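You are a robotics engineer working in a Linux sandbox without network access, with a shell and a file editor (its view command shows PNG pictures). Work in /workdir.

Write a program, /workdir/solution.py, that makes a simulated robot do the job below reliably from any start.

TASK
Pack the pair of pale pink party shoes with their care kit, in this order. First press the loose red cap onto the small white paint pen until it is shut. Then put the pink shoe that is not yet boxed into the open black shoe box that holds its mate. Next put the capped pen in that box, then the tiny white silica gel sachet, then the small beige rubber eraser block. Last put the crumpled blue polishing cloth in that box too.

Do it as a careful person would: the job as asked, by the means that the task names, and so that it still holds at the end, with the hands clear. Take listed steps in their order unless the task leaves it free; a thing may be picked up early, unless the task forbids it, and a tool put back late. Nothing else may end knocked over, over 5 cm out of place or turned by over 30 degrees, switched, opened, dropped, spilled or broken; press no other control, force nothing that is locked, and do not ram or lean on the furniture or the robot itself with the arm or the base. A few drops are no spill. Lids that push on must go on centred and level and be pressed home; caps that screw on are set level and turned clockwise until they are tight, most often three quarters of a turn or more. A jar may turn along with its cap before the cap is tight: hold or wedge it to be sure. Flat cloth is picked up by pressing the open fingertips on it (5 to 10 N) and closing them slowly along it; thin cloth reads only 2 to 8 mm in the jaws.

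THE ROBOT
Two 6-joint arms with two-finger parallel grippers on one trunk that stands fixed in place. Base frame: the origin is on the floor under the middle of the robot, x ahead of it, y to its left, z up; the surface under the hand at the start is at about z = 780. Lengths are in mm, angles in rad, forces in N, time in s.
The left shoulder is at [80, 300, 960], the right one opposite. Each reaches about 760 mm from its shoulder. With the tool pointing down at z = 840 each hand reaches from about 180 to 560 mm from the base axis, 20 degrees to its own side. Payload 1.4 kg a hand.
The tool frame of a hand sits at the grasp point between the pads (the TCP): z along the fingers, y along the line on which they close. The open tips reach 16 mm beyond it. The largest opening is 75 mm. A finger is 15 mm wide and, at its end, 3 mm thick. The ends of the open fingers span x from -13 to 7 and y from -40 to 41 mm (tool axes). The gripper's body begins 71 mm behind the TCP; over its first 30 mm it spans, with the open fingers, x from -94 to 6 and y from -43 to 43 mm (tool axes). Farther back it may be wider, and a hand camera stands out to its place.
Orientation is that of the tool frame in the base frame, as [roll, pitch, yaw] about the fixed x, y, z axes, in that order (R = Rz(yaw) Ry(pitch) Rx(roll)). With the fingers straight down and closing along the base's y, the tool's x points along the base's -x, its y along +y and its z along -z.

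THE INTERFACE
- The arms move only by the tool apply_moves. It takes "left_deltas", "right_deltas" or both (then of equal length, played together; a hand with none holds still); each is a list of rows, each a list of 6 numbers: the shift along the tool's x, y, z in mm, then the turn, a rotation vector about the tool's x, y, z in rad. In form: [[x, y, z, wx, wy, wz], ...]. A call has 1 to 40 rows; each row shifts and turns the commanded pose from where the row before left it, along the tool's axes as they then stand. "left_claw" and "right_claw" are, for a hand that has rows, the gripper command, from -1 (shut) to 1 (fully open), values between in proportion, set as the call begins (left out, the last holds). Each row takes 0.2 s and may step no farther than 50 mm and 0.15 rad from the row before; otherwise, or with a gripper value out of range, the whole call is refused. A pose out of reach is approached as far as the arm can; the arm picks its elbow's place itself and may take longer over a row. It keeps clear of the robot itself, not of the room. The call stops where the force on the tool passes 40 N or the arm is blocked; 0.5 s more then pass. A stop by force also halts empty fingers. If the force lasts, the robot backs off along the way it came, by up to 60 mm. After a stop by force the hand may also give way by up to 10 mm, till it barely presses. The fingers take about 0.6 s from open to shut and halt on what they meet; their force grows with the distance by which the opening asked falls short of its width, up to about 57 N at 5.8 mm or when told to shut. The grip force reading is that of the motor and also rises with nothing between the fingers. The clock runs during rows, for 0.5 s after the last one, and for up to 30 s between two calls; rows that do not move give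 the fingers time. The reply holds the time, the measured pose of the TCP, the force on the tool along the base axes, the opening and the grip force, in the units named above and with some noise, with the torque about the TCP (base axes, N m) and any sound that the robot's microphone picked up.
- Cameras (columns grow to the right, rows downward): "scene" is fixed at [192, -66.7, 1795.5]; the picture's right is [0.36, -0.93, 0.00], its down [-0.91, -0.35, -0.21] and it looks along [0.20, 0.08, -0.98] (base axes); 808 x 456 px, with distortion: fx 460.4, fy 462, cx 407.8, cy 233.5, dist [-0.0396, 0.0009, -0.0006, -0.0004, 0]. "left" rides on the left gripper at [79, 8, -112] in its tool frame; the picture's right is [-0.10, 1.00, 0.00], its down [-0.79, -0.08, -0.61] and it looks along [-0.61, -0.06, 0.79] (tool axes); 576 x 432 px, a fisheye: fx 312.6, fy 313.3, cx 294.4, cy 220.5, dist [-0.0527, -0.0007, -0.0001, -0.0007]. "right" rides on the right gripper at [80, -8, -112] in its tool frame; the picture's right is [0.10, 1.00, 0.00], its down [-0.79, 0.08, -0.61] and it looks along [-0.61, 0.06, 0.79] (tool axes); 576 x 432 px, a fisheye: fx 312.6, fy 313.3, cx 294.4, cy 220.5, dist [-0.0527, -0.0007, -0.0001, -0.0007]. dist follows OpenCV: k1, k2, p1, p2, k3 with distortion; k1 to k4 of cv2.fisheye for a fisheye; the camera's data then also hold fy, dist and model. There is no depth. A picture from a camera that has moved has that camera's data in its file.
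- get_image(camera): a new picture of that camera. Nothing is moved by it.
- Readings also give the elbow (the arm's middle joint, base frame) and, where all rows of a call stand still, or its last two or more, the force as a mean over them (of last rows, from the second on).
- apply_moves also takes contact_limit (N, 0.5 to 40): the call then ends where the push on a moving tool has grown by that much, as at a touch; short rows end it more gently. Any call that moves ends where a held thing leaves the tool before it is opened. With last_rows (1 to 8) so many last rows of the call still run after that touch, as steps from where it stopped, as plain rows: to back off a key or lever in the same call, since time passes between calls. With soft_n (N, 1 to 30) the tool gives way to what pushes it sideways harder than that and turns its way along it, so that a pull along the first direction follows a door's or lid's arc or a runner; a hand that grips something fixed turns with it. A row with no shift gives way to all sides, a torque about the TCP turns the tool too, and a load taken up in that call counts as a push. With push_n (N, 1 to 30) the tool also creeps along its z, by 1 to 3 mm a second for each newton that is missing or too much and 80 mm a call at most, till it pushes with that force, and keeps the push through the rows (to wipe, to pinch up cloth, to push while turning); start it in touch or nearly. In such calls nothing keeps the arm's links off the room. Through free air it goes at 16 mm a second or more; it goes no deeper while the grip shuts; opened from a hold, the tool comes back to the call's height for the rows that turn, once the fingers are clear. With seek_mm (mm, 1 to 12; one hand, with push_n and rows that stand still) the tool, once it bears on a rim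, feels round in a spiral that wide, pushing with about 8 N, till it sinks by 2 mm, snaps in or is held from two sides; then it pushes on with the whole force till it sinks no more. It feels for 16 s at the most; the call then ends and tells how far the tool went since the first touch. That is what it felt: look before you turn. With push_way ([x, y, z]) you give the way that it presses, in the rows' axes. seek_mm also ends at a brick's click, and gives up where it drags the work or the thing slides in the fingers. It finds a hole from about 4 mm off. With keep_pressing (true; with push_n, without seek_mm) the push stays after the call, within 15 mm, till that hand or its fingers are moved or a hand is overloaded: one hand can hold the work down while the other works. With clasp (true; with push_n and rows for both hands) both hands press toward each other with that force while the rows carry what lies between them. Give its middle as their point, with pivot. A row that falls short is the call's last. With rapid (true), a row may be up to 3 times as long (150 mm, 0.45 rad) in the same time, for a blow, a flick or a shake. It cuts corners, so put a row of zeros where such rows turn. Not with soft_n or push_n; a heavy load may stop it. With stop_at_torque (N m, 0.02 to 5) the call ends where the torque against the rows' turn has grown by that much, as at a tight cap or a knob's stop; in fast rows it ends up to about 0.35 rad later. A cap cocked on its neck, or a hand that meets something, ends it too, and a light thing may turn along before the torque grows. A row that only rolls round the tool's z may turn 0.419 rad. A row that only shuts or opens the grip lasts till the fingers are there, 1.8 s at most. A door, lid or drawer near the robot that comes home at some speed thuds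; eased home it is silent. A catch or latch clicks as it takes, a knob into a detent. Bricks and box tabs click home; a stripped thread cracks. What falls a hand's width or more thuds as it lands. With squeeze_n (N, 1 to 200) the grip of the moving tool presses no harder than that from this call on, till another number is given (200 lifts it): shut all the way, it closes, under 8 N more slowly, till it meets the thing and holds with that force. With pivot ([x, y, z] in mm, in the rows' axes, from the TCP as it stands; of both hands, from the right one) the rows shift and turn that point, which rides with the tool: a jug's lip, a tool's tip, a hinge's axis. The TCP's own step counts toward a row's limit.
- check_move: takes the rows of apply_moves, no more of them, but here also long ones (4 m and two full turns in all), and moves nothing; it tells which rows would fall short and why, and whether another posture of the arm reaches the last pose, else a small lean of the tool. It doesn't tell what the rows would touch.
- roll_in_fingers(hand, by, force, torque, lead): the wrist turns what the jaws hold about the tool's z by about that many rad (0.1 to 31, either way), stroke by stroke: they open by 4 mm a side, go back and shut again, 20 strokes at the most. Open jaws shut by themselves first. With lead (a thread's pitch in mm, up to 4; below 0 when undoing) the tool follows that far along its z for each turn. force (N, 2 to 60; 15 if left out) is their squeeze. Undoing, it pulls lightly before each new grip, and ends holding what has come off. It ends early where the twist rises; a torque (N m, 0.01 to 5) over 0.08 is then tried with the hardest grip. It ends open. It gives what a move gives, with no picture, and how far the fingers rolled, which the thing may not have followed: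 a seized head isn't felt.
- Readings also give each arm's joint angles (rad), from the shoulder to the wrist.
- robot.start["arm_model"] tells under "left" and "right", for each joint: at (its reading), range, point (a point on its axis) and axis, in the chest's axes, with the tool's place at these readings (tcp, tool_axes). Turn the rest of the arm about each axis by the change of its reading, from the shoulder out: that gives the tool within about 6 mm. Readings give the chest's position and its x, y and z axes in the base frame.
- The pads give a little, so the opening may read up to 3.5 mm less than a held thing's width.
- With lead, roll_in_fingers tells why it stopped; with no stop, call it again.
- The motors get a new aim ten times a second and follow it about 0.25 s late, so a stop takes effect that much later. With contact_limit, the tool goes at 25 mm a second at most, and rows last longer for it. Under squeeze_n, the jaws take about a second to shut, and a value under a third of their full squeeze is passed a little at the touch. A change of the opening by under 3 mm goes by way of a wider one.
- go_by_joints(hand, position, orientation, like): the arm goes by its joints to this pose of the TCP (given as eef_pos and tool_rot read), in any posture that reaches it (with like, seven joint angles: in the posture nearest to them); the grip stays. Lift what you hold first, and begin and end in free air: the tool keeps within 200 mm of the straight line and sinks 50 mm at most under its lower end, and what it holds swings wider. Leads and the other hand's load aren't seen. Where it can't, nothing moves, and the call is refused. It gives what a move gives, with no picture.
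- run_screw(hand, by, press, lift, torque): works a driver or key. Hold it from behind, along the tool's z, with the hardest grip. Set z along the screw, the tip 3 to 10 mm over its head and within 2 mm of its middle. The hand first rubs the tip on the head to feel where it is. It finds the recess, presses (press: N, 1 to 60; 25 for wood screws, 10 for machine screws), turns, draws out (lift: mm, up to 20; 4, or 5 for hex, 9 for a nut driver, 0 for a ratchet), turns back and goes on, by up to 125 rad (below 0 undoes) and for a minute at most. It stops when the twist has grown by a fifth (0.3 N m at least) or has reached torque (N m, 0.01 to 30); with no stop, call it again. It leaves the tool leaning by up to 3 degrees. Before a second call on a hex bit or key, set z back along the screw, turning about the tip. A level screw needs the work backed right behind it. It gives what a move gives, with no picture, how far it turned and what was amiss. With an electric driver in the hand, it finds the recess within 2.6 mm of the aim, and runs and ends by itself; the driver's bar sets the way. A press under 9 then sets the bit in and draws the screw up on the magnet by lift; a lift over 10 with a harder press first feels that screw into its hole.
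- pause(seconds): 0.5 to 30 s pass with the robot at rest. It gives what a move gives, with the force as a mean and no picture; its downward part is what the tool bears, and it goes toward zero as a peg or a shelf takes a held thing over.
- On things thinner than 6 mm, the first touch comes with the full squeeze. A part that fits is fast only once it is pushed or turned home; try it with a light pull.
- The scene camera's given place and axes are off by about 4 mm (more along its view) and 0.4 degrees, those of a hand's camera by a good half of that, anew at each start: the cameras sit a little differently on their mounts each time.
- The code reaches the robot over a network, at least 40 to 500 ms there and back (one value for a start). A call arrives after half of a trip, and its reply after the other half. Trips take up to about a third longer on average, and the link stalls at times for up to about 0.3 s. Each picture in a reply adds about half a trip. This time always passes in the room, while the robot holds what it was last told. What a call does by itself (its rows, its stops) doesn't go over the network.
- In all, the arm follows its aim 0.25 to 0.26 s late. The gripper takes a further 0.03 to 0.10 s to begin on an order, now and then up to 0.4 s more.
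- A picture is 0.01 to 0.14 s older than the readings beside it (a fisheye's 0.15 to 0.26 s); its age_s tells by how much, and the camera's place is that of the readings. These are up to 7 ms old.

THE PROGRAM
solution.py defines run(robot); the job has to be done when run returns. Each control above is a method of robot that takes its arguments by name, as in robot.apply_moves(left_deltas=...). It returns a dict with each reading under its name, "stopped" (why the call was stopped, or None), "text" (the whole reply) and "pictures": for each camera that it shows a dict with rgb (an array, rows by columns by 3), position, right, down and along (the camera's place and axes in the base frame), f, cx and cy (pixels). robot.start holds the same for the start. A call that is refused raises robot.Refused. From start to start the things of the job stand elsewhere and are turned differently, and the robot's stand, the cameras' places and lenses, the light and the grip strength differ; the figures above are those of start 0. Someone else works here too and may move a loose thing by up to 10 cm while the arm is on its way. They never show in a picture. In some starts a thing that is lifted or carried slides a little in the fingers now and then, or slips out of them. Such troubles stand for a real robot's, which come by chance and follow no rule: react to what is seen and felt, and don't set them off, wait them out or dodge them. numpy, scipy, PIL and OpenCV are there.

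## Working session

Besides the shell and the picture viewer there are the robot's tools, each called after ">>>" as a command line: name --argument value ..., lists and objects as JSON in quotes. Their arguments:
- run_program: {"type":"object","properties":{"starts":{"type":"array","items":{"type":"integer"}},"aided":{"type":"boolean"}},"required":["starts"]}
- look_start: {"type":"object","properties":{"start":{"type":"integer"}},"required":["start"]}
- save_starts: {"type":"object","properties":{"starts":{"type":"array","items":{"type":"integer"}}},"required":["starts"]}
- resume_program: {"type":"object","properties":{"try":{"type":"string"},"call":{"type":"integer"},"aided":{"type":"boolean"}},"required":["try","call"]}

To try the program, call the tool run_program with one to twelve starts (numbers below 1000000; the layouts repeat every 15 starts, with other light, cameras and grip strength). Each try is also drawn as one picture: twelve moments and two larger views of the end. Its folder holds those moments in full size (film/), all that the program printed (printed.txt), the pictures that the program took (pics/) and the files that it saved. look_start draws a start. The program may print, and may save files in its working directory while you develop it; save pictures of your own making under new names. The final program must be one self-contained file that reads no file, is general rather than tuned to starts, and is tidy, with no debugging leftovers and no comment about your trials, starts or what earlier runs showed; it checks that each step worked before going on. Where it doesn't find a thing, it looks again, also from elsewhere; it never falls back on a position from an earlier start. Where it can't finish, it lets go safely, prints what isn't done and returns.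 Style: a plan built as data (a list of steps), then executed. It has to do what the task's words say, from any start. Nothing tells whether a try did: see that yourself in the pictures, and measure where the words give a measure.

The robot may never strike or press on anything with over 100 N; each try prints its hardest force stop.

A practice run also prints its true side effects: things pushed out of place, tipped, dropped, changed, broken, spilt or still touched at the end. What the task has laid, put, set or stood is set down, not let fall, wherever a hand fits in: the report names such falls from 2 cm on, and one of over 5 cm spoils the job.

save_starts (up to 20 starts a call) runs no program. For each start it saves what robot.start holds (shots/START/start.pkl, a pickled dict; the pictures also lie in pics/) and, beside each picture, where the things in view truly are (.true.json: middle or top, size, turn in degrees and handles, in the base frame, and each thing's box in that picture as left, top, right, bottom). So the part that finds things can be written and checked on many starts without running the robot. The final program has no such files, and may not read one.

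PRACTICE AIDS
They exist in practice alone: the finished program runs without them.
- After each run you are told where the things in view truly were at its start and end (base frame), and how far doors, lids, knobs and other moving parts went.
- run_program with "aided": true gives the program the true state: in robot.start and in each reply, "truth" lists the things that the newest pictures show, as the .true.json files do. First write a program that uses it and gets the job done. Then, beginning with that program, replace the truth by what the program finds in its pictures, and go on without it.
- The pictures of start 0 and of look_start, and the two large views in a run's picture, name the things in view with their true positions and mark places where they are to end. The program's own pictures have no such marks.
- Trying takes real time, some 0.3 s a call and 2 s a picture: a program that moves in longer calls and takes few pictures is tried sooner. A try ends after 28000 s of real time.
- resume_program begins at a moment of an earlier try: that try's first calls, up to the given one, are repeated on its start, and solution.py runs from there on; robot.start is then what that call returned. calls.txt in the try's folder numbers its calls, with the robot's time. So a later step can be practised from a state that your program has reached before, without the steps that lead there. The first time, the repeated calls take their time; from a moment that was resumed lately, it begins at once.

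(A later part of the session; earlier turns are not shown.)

```bash
cd /workdir; cat src/a_head.py src/b_view.py
```

```text
"""Cap the paint pen, then pack the loose shoe and its care kit into the open shoe box.

Lengths are in mm, angles in rad unless a name says degrees, all in the base frame.
The scene camera tells roughly where a thing is. Each hand then closes in on it with its own
camera, since the fingers lie some millimetres and degrees from where they are read.
"""
import contextlib
import copy
import heapq
from dataclasses import dataclass, replace
from functools import cache, cached_property
from itertools import product

import cv2
import numpy as np
from scipy.optimize import least_squares, minimize
from scipy.spatial.transform import Rotation

TABLE = 780.0
BOX_FLOOR, BOX_RIM = 783.0, 864.0
BOX_INNER = np.array([139.5, 83.0])  # half length, half width
BOX_WALL = 4.0
TIP = 16.0  # how far the fingertips reach beyond the grasp point
CAMERA = np.array([80.0, 0.0, -112.0])  # about where a hand's camera rides, in the tool frame
UP = np.array([0.0, 0.0, 1.0])
DOWN = np.diag([-1.0, 1.0, -1.0])  # fingers down, camera toward the robot


class Trouble(Exception):
    """A step did not work out; it may be tried again."""


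class Unseen(Trouble):
    """A thing is not to be seen where it was looked for."""


# ---------------------------------------------------------------- geometry

def unit(v):
    return np.asarray(v, float) / np.linalg.norm(v)


def ramp(x, low, high):
    return np.clip((x - low) / (high - low), 0, 1)


def wrap(angle):
    return (angle + np.pi) % (2 * np.pi) - np.pi


def turn(vector):
    """The matrix of a rotation vector."""
    return cv2.Rodrigues(np.asarray(vector, float))[0]


def turn_vector(matrix):
    return Rotation.from_matrix(matrix).as_rotvec()


def yawed(angle):
    return turn([0, 0, angle])


def pointing_down(yaw, lean_degrees=0.0, bank_degrees=0.0):
    """A tool orientation whose fingers lean away from its camera and bank about its x."""
    return yawed(yaw) @ turn([0, -np.radians(lean_degrees), 0]) @ turn([np.radians(bank_degrees), 0, 0]) @ DOWN


def at_height(point, z):
    return np.array([point[0], point[1], z], float)


def block(xs, ys, zs):
    return np.array(list(product(xs, ys, zs)), float)


@dataclass(frozen=True)
class Frame:
    """A place with an orientation."""
    position: np.ndarray
    rotation: np.ndarray

    def __matmul__(self, other):
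        return Frame(self.to_base(other.position), self.rotation @ other.rotation)

    @property
    def inverse(self):
        return Frame(-self.position @ self.rotation, self.rotation.T)

    def to_base(self, points):
        return np.asarray(points, float) @ self.rotation.T + self.position

    def shifted(self, by):
        return Frame(self.position + by, self.rotation)

    def turned(self, vector, pivot):
        change = turn(vector)
        return Frame(pivot + change @ (self.position - pivot), change @ self.rotation)


def straight(first, last, step=30.0):
    """The frames on a straight way, without the first."""
    shift, swing = last.position - first.position, turn_vector(first.rotation.T @ last.rotation)
    count = int(max(np.linalg.norm(shift) / step, np.linalg.norm(swing) / 0.12)) + 1
    return [Frame(first.position + shift * part, first.rotation @ turn(swing * part))
            for part in np.arange(1, count + 1) / count]


@dataclass
class Pose:
    """Where a thing lies on the table, and how well it matched the picture."""
    x: float
    y: float
    yaw: float = 0.0
    score: float = 0.0
    rise: float = 0.0  # how far above the table it seems to be to the hand that saw it

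    @property
    def xy(self):
        return np.array([self.x, self.y])

    @property
    def frame(self):
        return Frame(at_height(self.xy, TABLE + self.rise), yawed(self.yaw))

    def to_base(self, points):
        return self.frame.to_base(points)

    def from_base(self, points):
        return self.frame.inverse.to_base(points)

    def distance(self, other):
        return float(np.linalg.norm(self.xy - other.xy))


# ---------------------------------------------------------------- pictures

class View:
    """A picture with its camera, and maps (0 to 1) of the colours that matter."""

    def __init__(self, picture, hidden=()):
        self.position = np.array(picture["position"], float)
        self.axes = np.array([picture["right"], picture["down"], picture["along"]], float)
        self.focal = np.array([picture["f"], picture["fy"]])
        self.centre = np.array([picture["cx"], picture["cy"]])
        self.dist = np.array(picture["dist"], float)
        self.fisheye = picture["model"] == "fisheye"
        self.rgb = cv2.GaussianBlur(np.asarray(picture["rgb"], np.float32), (0, 0), 0.6)
        self.clear = np.ones(self.rgb.shape[:2], np.float32)
        for part in hidden:
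            cv2.fillConvexPoly(self.clear, cv2.convexHull(self.pixels(part).astype(np.int32)), 0)
        # Colours are told against the table top's, which takes out the camera's cast and gain.
        log = np.log(self.rgb + 6)
        tone = np.dstack([log[..., 0] - log[..., 1], log[..., 1] - log[..., 2], log.mean(2)])
        like_table = cv2.inRange(tone, (0.12, 0.04, 4.3), (0.42, 0.42, 9.0)) > 0
        table = np.median(tone[like_table][::5], 0) if like_table.sum() > 500 else (0.25, 0.17, 4.9)
        self.redder, self.yellower, self.lighter = cv2.split((tone - table).astype(np.float32))

    def carried(self, old, new):
        """This picture as if the hand that took it had been at the new frame instead of the old."""
        view, change = copy.copy(self), new @ old.inverse
        view.position, view.axes = change.to_base(self.position), self.axes @ change.rotation.T
        return view

    def pixels(self, points):
        q = (np.asarray(points, float) - self.position) @ self.axes.T
        k = self.dist
        if self.fisheye:
            radius = np.maximum(np.hypot(q[..., 0], q[..., 1]), 1e-9)
            angle = np.arctan2(radius, q[..., 2])
            bent = angle * np.polyval([k[3], k[2], k[1], k[0], 1], angle ** 2)
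            xy = q[..., :2] * (bent / radius)[..., None]
        else:
            x, y = q[..., 0] / q[..., 2], q[..., 1] / q[..., 2]
            r2 = x * x + y * y
            gain = np.polyval([k[4], k[1], k[0], 1], r2)
            xy = np.stack([x * gain + 2 * k[2] * x * y + k[3] * (r2 + 2 * x * x),
                           y * gain + 2 * k[3] * x * y + k[2] * (r2 + 2 * y * y)], -1)
        return xy * self.focal + self.centre

    @staticmethod
    def at(image, pixels):
        return cv2.remap(image, pixels.astype(np.float32), None, cv2.INTER_LINEAR)

    def sample(self, image, points):
        """The image's values at a two-dimensional array of points."""
        return self.at(image, self.pixels(points))

    def cast(self, points, z):
        """Where points appear on the level plane at height z."""
        rays = points - self.position
        return self.position + rays * ((z - self.position[2]) / rays[..., 2:])

    def changed_from(self, earlier):
        """A map of where this picture differs from an earlier one of the same fixed camera."""
        change = (abs(self.redder - earlier.redder) + abs(self.yellower - earlier.yellower)
                  + 0.3 * abs(self.lighter - earlier.lighter)) * earlier.lit
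        return cv2.dilate(ramp(cv2.blur(change, (5, 5)), 0.1, 0.16), np.ones((5, 5), np.uint8))

    @cached_property
    def lit(self):
        return ramp(self.lighter, -0.85, -0.55) * self.clear

    @cached_property
    def white(self):
        return (ramp(-self.redder, 0.07, 0.17) * ramp(-self.yellower, -0.04, 0.03)
                * ramp(self.lighter, -0.5, -0.2) * self.clear)

    @cached_property
    def grey(self):
        return ramp(-self.redder, 0.11, 0.19) * ramp(self.lighter, -1.15, -0.85) * self.clear

    @cached_property
    def red(self):
        return ramp(self.redder, 0.15, 0.5) * ramp(self.rgb[..., 0] - self.rgb[..., 1], 10, 25) * self.clear

    @cached_property
    def reddish(self):
        """Unlike red, this falls to a half at the true edge of a red thing."""
        return ramp(self.redder, 0.05, 0.75) * ramp(self.rgb[..., 0] - self.rgb[..., 1], 5, 20)

    @cached_property
    def blue(self):
        return (ramp(-self.redder, 0.35, 0.6) * ramp(-self.yellower, 0.3, 0.55)
                * ramp(self.rgb[..., 2] - self.rgb[..., 0], 15, 30) * self.clear)

    @cached_property
    def bluish(self):
        return ramp(-self.redder - self.yellower, 0.5, 0.65) * self.lit

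    @cached_property
    def khaki(self):
        return ramp(-self.redder, 0.05, 0.13) * ramp(self.yellower - self.redder, 0.14, 0.22) * self.lit

    @cached_property
    def tan(self):
        return (ramp(self.yellower - 0.8 * self.redder, 0.04, 0.11) * ramp(self.redder, -0.19, -0.12)
                * ramp(-self.yellower, -0.6, -0.45) * self.lit)

    @cached_property
    def pink(self):
        return ramp(-self.yellower, 0.05, 0.11) * ramp(self.yellower, -0.45, -0.3) * self.lit

    @cached_property
    def covered(self):
        """All that is not the bare table top."""
        along, across = self.yellower + 0.4 * self.redder, self.redder - 0.25 * self.yellower
        return self.clear - ramp(-abs(along - 0.03), -0.2, -0.15) * ramp(-abs(across), -0.09, -0.06) * self.lit


def grid(centre, reach, step, z):
    """A square of points on the level plane at height z."""
    ticks = np.arange(-reach, reach + 0.1, step)
    x, y = np.meshgrid(centre[0] + ticks, centre[1] + ticks, indexing="ij")
    return np.stack([x, y, np.full_like(x, z)], -1)


def band(stations, step, inner=None, margin=0.0):
    """Points on a strip given by stations (along, half width, height).

    With inner, only the border from that far outside the strip up to margin is given.
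    """
    along, half, height = np.array(stations, float).T
    u, v = np.meshgrid(np.arange(along[0] - margin + step / 2, along[-1] + margin, step),
                       (np.arange(-200, 200) + 0.5) * step)
    outside = np.maximum(abs(v) - np.interp(u, along, half), np.maximum(along[0] - u, u - along[-1]))
    keep = outside <= 0 if inner is None else (outside > inner) & (outside <= margin)
    return np.stack([u[keep], v[keep], np.interp(u[keep], along, height)], -1)


class Shape:
    """A thing's looks, as parts (colour, weight, points in the thing's frame).

    A part counts with its weight times the share of its points in sight that have the colour.
    """

    def __init__(self, parts, height, step, yaws_degrees, good):
        self.parts, self.z, self.step, self.good = parts, TABLE + height, step, good
        self.yaws = np.radians(yaws_degrees)
        self.radius = max(np.linalg.norm(points - [0, 0, height], axis=1).max() for _, _, points in parts)

    def scores(self, view, poses):
        x, y, yaw = np.asarray(poses, float).T[..., None]
        total = 0
        for colour, weight, points in self.parts:
            u, v, w = points.T
            placed = np.stack(np.broadcast_arrays(x + u * np.cos(yaw) - v * np.sin(yaw),
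                                                  y + u * np.sin(yaw) + v * np.cos(yaw), TABLE + w), -1)
            uv = view.pixels(placed)
            in_sight = np.maximum(view.at(view.clear, uv).mean(1), 0.6)
            total = total + weight * view.at(getattr(view, colour), uv).mean(1) / in_sight
        return total

    def refine(self, view, pose):
        """Climb to the best match nearby, in ever finer steps."""
        moves = block(*[(0, -1, 1)] * 3) * [1, 1, 1.5 / self.radius if len(self.yaws) > 1 else 0]
        best, step, score = np.array([pose.x, pose.y, pose.yaw]), self.step, 0
        for _ in range(30):
            scores = self.scores(view, best + moves * step)
            pick = scores.argmax()
            best, score = best + moves[pick] * step, scores[pick]
            if pick == 0:
                step /= 2
                if step < self.step / 10:
                    break
        return Pose(best[0], best[1], wrap(best[2]), float(score))

    def search(self, view, centre, reach, allowed=None, yaws=None):
        """The best match within reach of centre, or None where there is no good one."""
        slant = np.linalg.norm(view.position - at_height(centre, self.z)) / (view.position[2] - self.z)
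        size = int(min(slant, 2.5) * self.radius / self.step) + 1
        plane = grid(centre, (int(reach / self.step) + size) * self.step, self.step, self.z)
        plans = {colour: view.sample(getattr(view, colour), plane) for colour, _, _ in self.parts}
        places = plane[size:-size, size:-size]
        barred = 0 if allowed is None else 9 * ~allowed(places)
        found = []
        for yaw in self.yaws if yaws is None else yaws:
            kernels = {colour: np.zeros((2 * size + 1,) * 2, np.float32) for colour in plans}
            for colour, weight, points in self.parts:
                seen = view.cast(Pose(*centre[:2], yaw).to_base(points), self.z)[:, :2] - centre[:2]
                cells = np.clip(np.rint(seen / self.step).astype(int) + size, 0, 2 * size)
                np.add.at(kernels[colour], tuple(cells.T), weight / len(points))
            scores = sum(cv2.matchTemplate(plans[c], kernels[c], cv2.TM_CCORR) for c in plans) - barred
            found.append(Pose(*places.reshape(-1, 3)[scores.argmax(), :2], yaw, scores.max()))
        found.sort(key=lambda pose: -pose.score)
        found = [pose for pose in (self.refine(view, pose) for pose in found[:3])
                 if pose.score >= self.good and (allowed is None or allowed(grid(pose.xy, 0, 1, self.z)).all())]
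        return max(found, key=lambda pose: pose.score, default=None)

    def confirm(self, view, pose):
        """The thing's pose as this picture shows it, or None where it is no longer about there."""
        turns = (-10, 0, 10) if len(self.yaws) > 1 else (0,)
        return self.search(view, pose.xy, 24, yaws=pose.yaw + np.radians(turns))


class RedCylinder(Shape):
    """The looks of the cap. From near by, its outline tells its distance too."""

    def __init__(self, ends, *parts, **options):
        super().__init__(*parts, **options)
        axis = unit(np.subtract(*ends))
        ring = [turn(axis * angle) @ [0, 6.9, 0] for angle in np.arange(0, 2 * np.pi, 0.16)]
        self.rims = np.vstack([np.add(end, ring) for end in ends])

    def outline_score(self, view, red, pose):
        """How much redder the picture is just inside the outline than just outside it."""
        hull = cv2.convexHull(view.pixels(pose.to_base(self.rims)).astype(np.float32))[:, 0]
        hull = np.vstack([hull, hull[:1]])
        run = np.r_[0, np.linalg.norm(np.diff(hull, axis=0), axis=1).cumsum()]
        points = np.stack([np.interp(np.linspace(0, run[-1], 81)[:-1], run, values) for values in hull.T], -1)
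        outward = (np.roll(points, -1, 0) - np.roll(points, 1, 0))[:, ::-1] * [1, -1]
        outward *= 1.5 / np.linalg.norm(outward, axis=1, keepdims=True)
        return float((view.at(red, (points - outward)[None]) - view.at(red, (points + outward)[None])).mean())

    def confirm(self, view, pose):
        rough = super().confirm(view, pose)
        if rough is None:
            return None
        red, turning = cv2.GaussianBlur(view.reddish, (0, 0), 0.8), 0.05 * (len(self.yaws) > 1)

        def posed(values):
            return Pose(*values[:2], rough.yaw + turning * values[3], rise=values[2])

        def fit_from(rise):
            start = np.r_[view.cast(at_height(rough.xy, self.z), self.z + rise)[:2], rise, 0]
            options = dict(xatol=0.1, fatol=1e-4, initial_simplex=start + 1.5 * np.eye(5, 4, -1))
            return minimize(lambda values: -self.outline_score(view, red, posed(values)), start,
                            method="Nelder-Mead", options=options)

        best = min(map(fit_from, (-12, -4, 4, 12, 20)), key=lambda fit: fit.fun)
        return replace(posed(best.x), score=-best.fun) if -best.fun > 0.45 else None


class BluePatch:
    """The looks of the cloth. Its pose is the nearest point that lies well inside it."""

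    STEP = 3

    def patch(self, view, centre, reach, z):
        """A level plane's points, and which of them the largest blue patch covers."""
        plane = grid(centre, reach, self.STEP, z)
        _, labels = cv2.connectedComponents((view.sample(view.blue, plane) > 0.5).astype(np.uint8))
        areas = np.bincount(labels.ravel())[1:] * self.STEP ** 2
        return plane, labels == (areas.argmax() + 1 if areas.max(initial=0) > 1200 else -1)

    def search(self, view, centre, reach, allowed=None):
        plane, covered = self.patch(view, centre, reach, TABLE + 12)
        if allowed is not None:
            covered &= allowed(plane)
        if not covered.any():
            return None
        depth = cv2.distanceTransform(covered.astype(np.uint8), cv2.DIST_L2, 5) * self.STEP
        merit = (np.interp(depth, (0, 12, 30, 90), (-40, 12, 30, 36))
                 - np.interp(plane[..., 0], (0, 660, 1000), (0, 60, 330)))
        return Pose(*plane[covered][merit[covered].argmax(), :2], 0, 1)

    @staticmethod
    def confirm(view, pose):
        return pose if view.sample(view.blue, grid(pose.xy, 21, 3, TABLE + 8)).mean() > 0.25 else None


def oblong(length, width, height):
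    return [(-length / 2, width / 2, height), (length / 2, width / 2, height)]


def column(inner, outer, heights):
    """Level rings stacked on one another."""
    disc = band(oblong(2 * outer, 2 * outer, 0), outer / 4)
    radii = np.linalg.norm(disc, axis=1)
    return np.vstack([disc[(radii >= inner) & (radii <= outer)] + [0, 0, height] for height in heights])


def ahead_of(along, points):
    return points[points[:, 0] > along]


PEN_BODY = [(-45.5, 6.2, 6.2), (24.5, 6.2, 6.2)]
PEN_NECK = [(24.5, 3.5, 6.2), (39, 3.5, 6.2)]
PEN_NIB = [(39, 1.3, 6.2), (46, 1.3, 6.2)]
PEN_CAP = [(24.5, 6.9, 6.9), (56.5, 6.9, 6.9)]
INSOLE = [(-110, 17, 62), (-98, 23, 61), (-72, 25, 55), (-38, 22, 37), (-18, 25, 25), (4, 31, 14), (25, 22, 10)]
VAMP = [(42, 32, 28), (85, 20, 20), (122, 3, 12)]
RIM = oblong(*2 * (BOX_INNER + BOX_WALL), BOX_RIM - TABLE)
ALL_ROUND, HALF_ROUND = np.arange(0, 360, 8), np.arange(0, 180, 12)

PEN = Shape([("white", 0.85, band(PEN_BODY, 2)), ("white", 0.12, band(PEN_NECK, 2)),
             ("red", 0.06, band(PEN_NIB, 1)), ("white", -0.7, band(PEN_BODY + PEN_NECK, 2, 0, 7)),
             ("covered", -0.4, band(PEN_BODY, 3, 4, 12))],
            height=6, step=2, yaws_degrees=ALL_ROUND, good=0.5)
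CAPPED_PEN = Shape([("white", 0.65, band(PEN_BODY, 2)), ("red", 0.45, band(PEN_CAP, 2)),
                    ("white", -0.5, band(PEN_BODY + PEN_CAP, 2, 0, 7)),
                    ("covered", -0.4, band(PEN_BODY + PEN_CAP, 3, 4, 12))],
                   height=6, step=2, yaws_degrees=ALL_ROUND, good=0.55)
STANDING_CAP = RedCylinder([(0, 0, 0), (0, 0, 32)],
                           [("red", 1.3, column(0, 7, np.linspace(0, 32, 7))),
                            ("red", -0.9, column(9, 14, (-6, 4, 16, 28, 38))),
                            ("covered", -0.4, column(16, 24, (16,)))],
                           height=16, step=2, yaws_degrees=[0], good=0.6)
LYING_CAP = RedCylinder([(16, 0, 6.9), (-16, 0, 6.9)],
                        [("red", 1, band(oblong(32, 14, 7), 2)), ("red", -0.9, band(oblong(32, 14, 7), 2, 2, 8)),
                         ("covered", -0.2, band(oblong(32, 14, 7), 3, 6, 15))],
                        height=7, step=2, yaws_degrees=HALF_ROUND, good=0.35)
SACHET = Shape([("white", 0.8, band(oblong(46, 23, 3), 2)), ("bluish", 0.6, band(oblong(46, 23, 3), 2)),
                ("white", -0.7, band(oblong(46, 23, 3), 2, 0, 8)), ("covered", -0.4, band(oblong(46, 23, 3), 3, 3, 15))],
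               height=3, step=2, yaws_degrees=HALF_ROUND, good=0.58)
ERASER = Shape([("khaki", 1, band(oblong(56, 40, 12), 3)), ("khaki", -0.9, band(oblong(56, 40, 12), 3, 0, 9))],
               height=12, step=3, yaws_degrees=HALF_ROUND, good=0.5)
SHOE = Shape([("tan", 0.65, band(INSOLE, 4)), ("tan", -0.6, ahead_of(-85, band(INSOLE, 4, 0, 12))),
              ("pink", 0.35, band(VAMP, 4)), ("pink", -0.3, ahead_of(50, band(VAMP, 4, 2, 14))),
              ("tan", -0.3, band(VAMP, 8))],
             height=35, step=5, yaws_degrees=ALL_ROUND, good=0.35)
BOXED_SHOE = Shape([("tan", 0.75, band(INSOLE, 4)), ("tan", -0.6, ahead_of(-85, band(INSOLE, 4, 0, 12))),
                    ("tan", -0.4, band(VAMP, 6)), ("grey", -0.25, band(VAMP, 6)),
                    ("grey", 0.25, ahead_of(50, band(VAMP, 4, 2, 14)))],
                   height=35, step=5, yaws_degrees=ALL_ROUND, good=0.3)
CLOTH = BluePatch()
BOX = Shape([("grey", 1, band(RIM, 4, -12, 0)), ("grey", -0.8, band(RIM, 4, 0, 12)), ("grey", 0.3, band(RIM, 16))],
            height=BOX_RIM - TABLE, step=5, yaws_degrees=np.arange(-40, 41, 4), good=0.6)
```

```bash
cd /workdir; cat src/c_edges.py src/d_arm.py src/e_hand.py
```

```text
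def rim_samples():
    """Points along the outer edge of the box's rim, and the outward direction at each."""
    half, points, outward = BOX_INNER + BOX_WALL, [], []
    for axis, sign in product((0, 1), (1, -1)):
        normal, along = sign * np.eye(3)[axis], np.eye(3)[1 - axis]
        for step in np.arange(8 - half[1 - axis], half[1 - axis] - 7, 8):
            points.append(normal * half[axis] + along * step + (BOX_RIM - TABLE) * UP)
            outward.append(normal)
    return np.array(points), np.array(outward)


def find_rim(view, box, reach):
    """Rim points whose edge is seen within reach of them, with its pixels and its normals there."""
    points, outward = rim_samples()
    points, outward = box.to_base(points), outward @ yawed(box.yaw).T
    steps = np.arange(-reach - 6, reach + 6.1, 0.5)
    lines = points[:, None] + steps[:, None] * outward[:, None]
    falling = np.r_[np.ones(12), 0, -np.ones(12)][None] / 12
    edge = (cv2.filter2D(view.sample(view.grey, lines), -1, falling)
            - 3 * cv2.blur(1 - view.sample(view.clear, lines), (25, 1)) - 0.003 * abs(steps))[:, 12:-12]
    seen = edge.max(1) > 0.45
    found = lines[seen, edge[seen].argmax(1) + 12]
    pixels = view.pixels(found)
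    normals = (view.pixels(found + np.cross(outward[seen], UP)) - pixels)[:, ::-1] * [1, -1]
    return points[seen], pixels, normals / np.linalg.norm(normals, axis=1, keepdims=True)


class Strip:
    """A picture redrawn along a line in space: rows run along the line, columns across it."""

    STEP = 0.25

    def __init__(self, view, image, origin, way, span, half_width):
        self.origin, self.way = origin, way
        self.side = unit(np.cross(way, origin - view.position))
        self.along = np.arange(span[0], span[1] + 0.01, self.STEP)
        self.across = np.arange(-half_width, half_width + 0.01, self.STEP)
        self.values = view.sample(image, origin + self.along[:, None, None] * way + self.across[:, None] * self.side)

    def point(self, along, across):
        return self.origin + along * self.way + across * self.side

    def mean(self, length, width):
        """The mean over a window around each sample."""
        return cv2.blur(self.values, (int(width / self.STEP) | 1, int(length / self.STEP) | 1))

    def steps(self):
        """How fast the values rise across the line."""
        return cv2.Sobel(self.values, cv2.CV_32F, 1, 0) / 2

    def fit_axis(self, strength, edges, slack, slant):
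        """The axis whose edges (from, to, offset, weight) are the strongest, as a point and a direction."""
        offsets, slopes = np.arange(-slack, slack + 0.01, 0.1), np.arange(-slant, slant, 0.005)
        total = np.zeros((len(slopes), len(offsets)))
        for first, last, offset, weight in edges:
            for row in np.nonzero((self.along >= first) & (self.along <= last))[0][::2]:
                total += weight * np.interp(offsets + offset + slopes[:, None] * self.along[row],
                                            self.across, strength[row])
        slope, offset = np.unravel_index(total.argmax(), total.shape)
        return self.point(0, offsets[offset]), unit(self.way + slopes[slope] * self.side)


def find_nib(view, tip, way, reach):
    """The tip of the held pen's red nib and the way that the pen points, or None where the nib is not seen."""
    strip = Strip(view, view.red, tip - 3.5 * way, way, (-reach - 4, reach + 4), reach + 4)
    neck = Strip(view, view.grey, tip - 3.5 * way, way, (-reach - 16, reach - 8), reach + 4)
    merit = (1.4 * strip.mean(6, 2) - 1.9 * strip.mean(7.5, 8)) * ramp(neck.mean(8, 3), 0.1, 0.5)
    row, col = np.unravel_index(merit.argmax(), merit.shape)
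    if merit[row, col] < 0.15:
        return None
    rows, cols = slice(max(row - 18, 0), row + 19), slice(max(col - 10, 0), col + 11)
    weights = strip.values[rows, cols] * (strip.values[rows, cols] > 0.25 * strip.values[rows, cols].max())
    middle = strip.point(np.average(strip.along[rows], weights=weights.sum(1)),
                         np.average(strip.across[cols], weights=weights.sum(0)))
    strip = Strip(view, np.log(view.rgb + 10), middle, way, (-51, 0), 20)
    edges = [(first, last, sign * radius, 1) for first, last, radius in ((-50, -20, 6.2), (-14, -5, 3.5))
             for sign in (1, -1)]
    middle, way = strip.fit_axis(np.minimum(np.linalg.norm(strip.steps(), axis=2), 0.5), edges, 1, 0.2)
    return middle + 3.5 * way, way


def find_mouth(view, mouth, way, reach):
    """The middle of the held cap's mouth and the way into it, or None where too little of the cap is seen."""
    strip = Strip(view, view.reddish, mouth, way, (-reach - 5, reach + 13), reach + 6)
    filled = strip.mean(5, 11)
    rise = (filled[20:-32] - filled[:-52]) * ramp(filled[52:], 0.05, 0.25)
    row, col = np.unravel_index(rise.argmax(), rise.shape)
    if rise[row, col] < 0.35:
        return None
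    strip = Strip(view, view.reddish, strip.point(strip.along[row + 10], strip.across[col]), way, (0, 23), 16)
    return strip.fit_axis(strip.steps(), [(2, 22, -6.9, 1), (2, 22, 6.9, -1)], 4, 0.22)


def hollowness(view, end, way):
    """How much darker the middle of the held cap's end is than its rim; next to nothing for the closed end."""
    shade, red = (Strip(view, image, end, way, (-12, 12), 9) for image in (np.log(view.rgb[..., 0] + 6), view.red))
    apart = int(5.3 / Strip.STEP)

    def rim(strip):
        return np.minimum(strip.mean(1.5, 1)[:, :-2 * apart], strip.mean(1.5, 1)[:, 2 * apart:])

    return ((rim(shade) - shade.mean(2.5, 4)[:, apart:-apart]) * (rim(red) > 0.9)).max()

# ---------------------------------------------------------------- the arms

def finger_corners(opening, sign):
    """The corners of one finger's sections (z, rear x, thickness), in the tool frame."""
    sections = ((TIP, -9, 3), (-14, -24, 8), (-35, -42, 18), (-50, -57, 25), (-59, -76, 26), (-65, -95, 26))
    return np.array([(x, sign * (opening / 2 + y), z)
                     for z, rear, thickness in sections for x in (rear, 6) for y in (0, thickness)])


def hand_parts(opening):
    """The convex pieces of a hand that its own camera sees."""
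    fronts = [finger_corners(opening, sign).clip([-50, -99, -99]) for sign in (1, -1)]
    return fronts + [block((-60, 12), np.linspace(-1, 1, 5) * max(opening / 2 + 27, 46), (-66, -150))]


@cache
def hand_points(opening):
    """Points close together on the underside of a hand with its camera, in the tool frame."""
    parts = [block(np.linspace(-94, 6, 9), np.linspace(-43, 43, 8), (-71,)),
             block((-88, -44, 0), (-38, 0, 38), (-105, -150, -190)),
             block(np.linspace(45, 102, 5), np.linspace(-25, 25, 5), (-94, -132))]
    for sign in (1, -1):
        corners = finger_corners(opening, sign)
        edges = np.vstack(np.linspace(corners[:-4], corners[4:], 4))
        parts += [edges, (edges[1::4] + edges[3::4]) / 2]
    return np.vstack(parts)


class Chain:
    """The kinematics of one arm's six moving joints."""

    JOINTS = [0, 1, 3, 4, 5, 6]
    STIFFNESS = np.array([80.0, 80, 80, 10, 10, 10])  # N m per rad

    def __init__(self, start, side):
        model = start["arm_model"][side]
        chest, origin = np.array(start["chest axes"]).T, np.array(start["chest position"])
        self.rest = np.array(model["at"])[self.JOINTS]
        self.low, self.high = np.array(model["range"])[self.JOINTS].T
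        self.low[2] = max(self.low[2], 0.3)  # the elbow stays up, short of the stretched arm
        self.points = np.array(model["point"])[self.JOINTS] @ chest.T + origin
        self.axes = np.array([unit(chest @ axis) for axis in np.array(model["axis"])[self.JOINTS]])
        self.tool = Frame(chest @ model["tcp"] + origin,
                          Rotation.from_matrix(chest @ np.array(model["tool_axes"]).T).as_matrix())

    def links(self, angles):
        """The tool's frame, and the point and axis of each joint."""
        rotation, shift, points, axes = np.eye(3), np.zeros(3), [], []
        for point, axis, change in zip(self.points, self.axes, angles - self.rest):
            points.append(rotation @ point + shift)
            axes.append(rotation @ axis)
            step = turn(axes[-1] * change)
            rotation, shift = step @ rotation, step @ (shift - points[-1]) + points[-1]
        return Frame(shift, rotation) @ self.tool, np.array(points), np.array(axes)

    def frame(self, angles):
        return self.links(angles)[0]

    def solve(self, goal):
        """The joint angles for a frame of the tool, or None where it is out of reach."""
        angles = self.rest
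        last = np.inf
        for round_ in range(30):
            tool, points, axes = self.links(angles)
            swing = cv2.Rodrigues(goal.rotation @ tool.rotation.T)[0].ravel()
            error = np.r_[goal.position - tool.position, 200 * swing]
            size = np.linalg.norm(error)
            if size < 0.05:
                return angles
            if round_ > 5 and size > 0.97 * last:
                break
            last = size
            jacobian = np.vstack([np.cross(axes, tool.position - points).T, 200 * axes.T])
            step = np.linalg.solve(jacobian.T @ jacobian + 25 * np.eye(6), jacobian.T @ error)
            angles = np.clip(angles + step * min(1, 0.6 / abs(step).max()), self.low, self.high)
        return None

    def reaches(self, goal, margin=0.08):
        """Whether the tool gets there with the joints that far from their limits."""
        angles = self.solve(goal)
        if angles is None or angles[3] > 1.0 + 0.45 * angles[2]:  # the straighter the arm, the less its wrist bends
            return False
        return np.minimum(angles - self.low, self.high - angles).min() >= margin

    def pushing(self, angles, force, point):
        """The frame to command so that the soft joints, staying at these angles, exert the force."""
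        _, points, axes = self.links(angles)
        return self.frame(angles + np.cross(axes, point - points) @ force / 1000 / self.STIFFNESS)


def drive(paths, **options):
    """Play paths of equal length together, given for each hand as frames of its readings."""
    hands = list(paths)
    for first in range(0, len(paths[hands[0]]), 40):
        rows = {f"{hand.side}_deltas": hand.rows(paths[hand][first:first + 40]) for hand in hands}
        try:
            reply = hands[0].robot.apply_moves(**rows, **options)
        except hands[0].robot.Refused as refusal:
            raise Trouble(f"a move was refused: {refusal}")
        hands[0].readings.update(reply)
        for hand in hands:
            hand.aim = paths[hand][first:first + 40][-1]
        if reply["stopped"]:
            for hand in hands:
                hand.aim, hand.adrift = hand.reading, True
            raise Trouble(f"a move was stopped: {reply['stopped']}")
    return reply


@dataclass
class Load:
    """What a hand holds: the thing's frame in the tool frame, and the grasp that took it."""
    thing: "Thing"
    grip: "Grip"
    frame: Frame
    taken_at: Frame


class Hand:
    """An arm with its gripper and camera. Its frames are true ones, but for reading and aim."""

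    CRUISE = 945.0  # the grasp point's height for travel, over the box and the heels in it
    SHAKE = np.array([0.014, 0.016, 0.016, 0.02, 0.02, 0.02])  # beyond the joints' friction
    FIRST_DOUBT = np.array([8, 8, 6, 0.05, 0.05, 0.05])
    LATER_DOUBT = np.array([4, 4, 3, 0.02, 0.02, 0.02])

    def __init__(self, robot, side, readings):
        self.robot, self.side, self.chain = robot, side, Chain(robot.start, side)
        self.readings = readings  # the latest, shared by both hands
        self.sign = 1 if side == "left" else -1
        self.shoulder = self.chain.points[0]
        self.error, self.doubt = np.zeros(6), self.FIRST_DOUBT  # shift, then turn about the wrist's axes
        self.load = None
        self.aim, self.adrift = self.reading, False

    @property
    def reading(self):
        return Frame(np.array(self.readings[f"{self.side}_eef_pos"], float),
                     Rotation.from_euler("xyz", self.readings[f"{self.side}_tool_rot"]).as_matrix())

    @property
    def angles(self):
        return np.array(self.readings[f"{self.side}_joint angles"])[Chain.JOINTS]

    @property
    def width(self):
        return self.readings[f"{self.side}_gripper_width"]

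    def offset(self, frame, error):
        along = frame.rotation[:, 2]
        level = unit(np.cross(UP, frame.position - 185 * along - self.shoulder))
        swing = error[3:] @ [level, unit(np.cross(level, along)), along]
        return frame.turned(swing, frame.position).shifted(error[:3])

    def as_read(self, frame):
        return self.offset(frame, -self.error)

    @property
    def frame(self):
        return self.offset(self.reading, self.error)

    @property
    def goal(self):
        return self.offset(self.aim, self.error)

    def reaches(self, frame, margin=0.08):
        return self.chain.reaches(self.as_read(frame), margin)

    def rows(self, frames):
        steps = [last.inverse @ frame for last, frame in zip([self.aim] + frames, frames)]
        return [np.r_[step.position, turn_vector(step.rotation)].tolist() for step in steps]

    def follow(self, frames, opening=None, **options):
        if opening is not None:
            options[f"{self.side}_claw"] = float(np.clip(opening / 37.5 - 1, -1, 1))
        frames = [self.aim] + [self.as_read(frame) for frame in frames]
        drive({self: [row for pair in zip(frames, frames[1:]) for row in straight(*pair, 49)]}, **options)

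    def move(self, goal, step=30, **options):
        self.follow(straight(self.goal, goal, step) + [goal], **options)

    def overhead(self, frame, height):
        """The frame raised to a height; drawn in and leaned as far as the arm's reach asks."""
        raised = frame.shifted(max(height - frame.position[2], 0) * UP)
        inward = unit(at_height(self.shoulder - frame.position, 0))
        for excess in range(0, 130, 8):
            leaned = raised.turned(np.cross(UP, inward) * max(excess - 16, 0) / 150, raised.position)
            if self.reaches(leaned.shifted(excess * inward), 0.04):
                return leaned.shifted(excess * inward)
        raise Trouble(f"the {self.side} hand cannot get above its goal")

    def route(self, goal, height=CRUISE):
        """The way up, across by the joints and down."""
        first, last = self.overhead(self.goal, height), self.overhead(goal, height)
        start, end = (self.chain.solve(self.as_read(frame)) for frame in (first, last))
        frames = straight(self.goal, first)
        count = int((abs(end - start) / [0.07, 0.08, 0.1, 0.1, 0.1, 0.1]).max()) + 1
        for part in np.arange(1, count) / count:
            frame = self.offset(self.chain.frame(start + part * (end - start)), self.error)
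            frames += straight(frames[-1], frame.shifted(max(height - frame.position[2], 0) * UP), 45)
        return frames + straight(frames[-1], last, 45) + straight(last, goal)

    def shaken(self, frame, size):
        """The frame with the joints turned by a share of their shake."""
        angles = self.chain.solve(self.as_read(frame))
        return frame if angles is None else self.offset(self.chain.frame(angles + size * self.SHAKE), self.error)

    def settling(self, frame, size=1.0, fade=0.75):
        """A fading shake, which frees the joints of their friction and leaves them at the frame."""
        count = int(np.log(0.14) / np.log(fade)) + 1
        return [self.shaken(frame, size * (-fade) ** index) for index in range(count)] + [frame]

    def travel(self, goal, height=CRUISE, **options):
        self.follow(self.route(goal, height) + [goal], **options)

    def place(self, goal, size=1.0, fade=0.75, **options):
        """Go straight to a frame and settle there."""
        self.follow(straight(self.goal, goal, 20) + self.settling(goal, size, fade), **options)

    def sink(self, stages, leeway):
        """Go down by stages (frame, height over it). False where the hand is held up higher than the leeway."""
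        for frame, height in stages:
            self.move(frame.shifted(height * UP), step=7)
            if self.frame.position[2] > frame.position[2] + max(height + 6, leeway):
                return False
        return True

    def touch_down(self, goal):
        """Lower the hand to a frame, and on till it sinks no more."""
        self.move(goal.shifted(-3 * UP), step=5)
        for _ in range(4):
            before = self.frame.position[2]
            self.move(self.goal.shifted(-6 * UP), step=4)
            if before - self.frame.position[2] < 2.5:
                break

    def set_fingers(self, opening, rows=4, **options):
        self.follow([self.goal] * rows, opening, **options)

    def anchor(self):
        """Make sure of the commanded frame, which a stop leaves unknown."""
        orientation = Rotation.from_matrix(self.aim.rotation).as_euler("xyz")
        with contextlib.suppress(self.robot.Refused):
            reply = self.robot.go_by_joints(hand=self.side, position=self.aim.position.tolist(),
                                            orientation=orientation.tolist(),
                                            like=list(self.readings[f"{self.side}_joint angles"]))
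            self.readings.update(reply)
            self.adrift = bool(reply["stopped"])
            if self.adrift:
                self.aim = self.reading

    def holds(self):
        """Whether the fingers still have their load; a lost one is forgotten."""
        if self.load and not self.load.grip.width[0] <= self.width <= self.load.grip.width[1]:
            self.load = None
        return self.load is not None

    def look(self):
        picture = self.robot.get_image(camera=self.side)["pictures"][self.side]
        hidden = [self.reading.to_base(part) for part in hand_parts(self.width)]
        return View(picture, hidden).carried(self.reading, self.frame)

    def calibrate(self, box):
        """Learn the hand's error from the box's rim. False where too little of that is seen in its place."""
        view, frame, reading, error = self.look(), self.frame, self.reading, self.error
        view.grey  # worked out once, for all the carried copies

        def seen_with(error):
            return view.carried(frame, self.offset(reading, error))

        for reach in (30, 20, 10, 6, 6):
            points, pixels, normals = find_rim(seen_with(error), box, reach)
            if len(points) < 25:
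                return False
            fit = least_squares(lambda error: np.r_[((seen_with(error).pixels(points) - pixels) * normals).sum(1),
                                                    2 * (error - self.error) / self.doubt],
                                error, loss="cauchy", f_scale=max(reach / 6, 1.5), x_scale=self.doubt)
            error = fit.x
        if (abs(fit.fun[:-6]) < 1.5).sum() < 25 or (abs(error - self.error) > 3 * self.doubt).any():
            return False
        self.error, self.doubt = error, self.LATER_DOUBT
        return True
```

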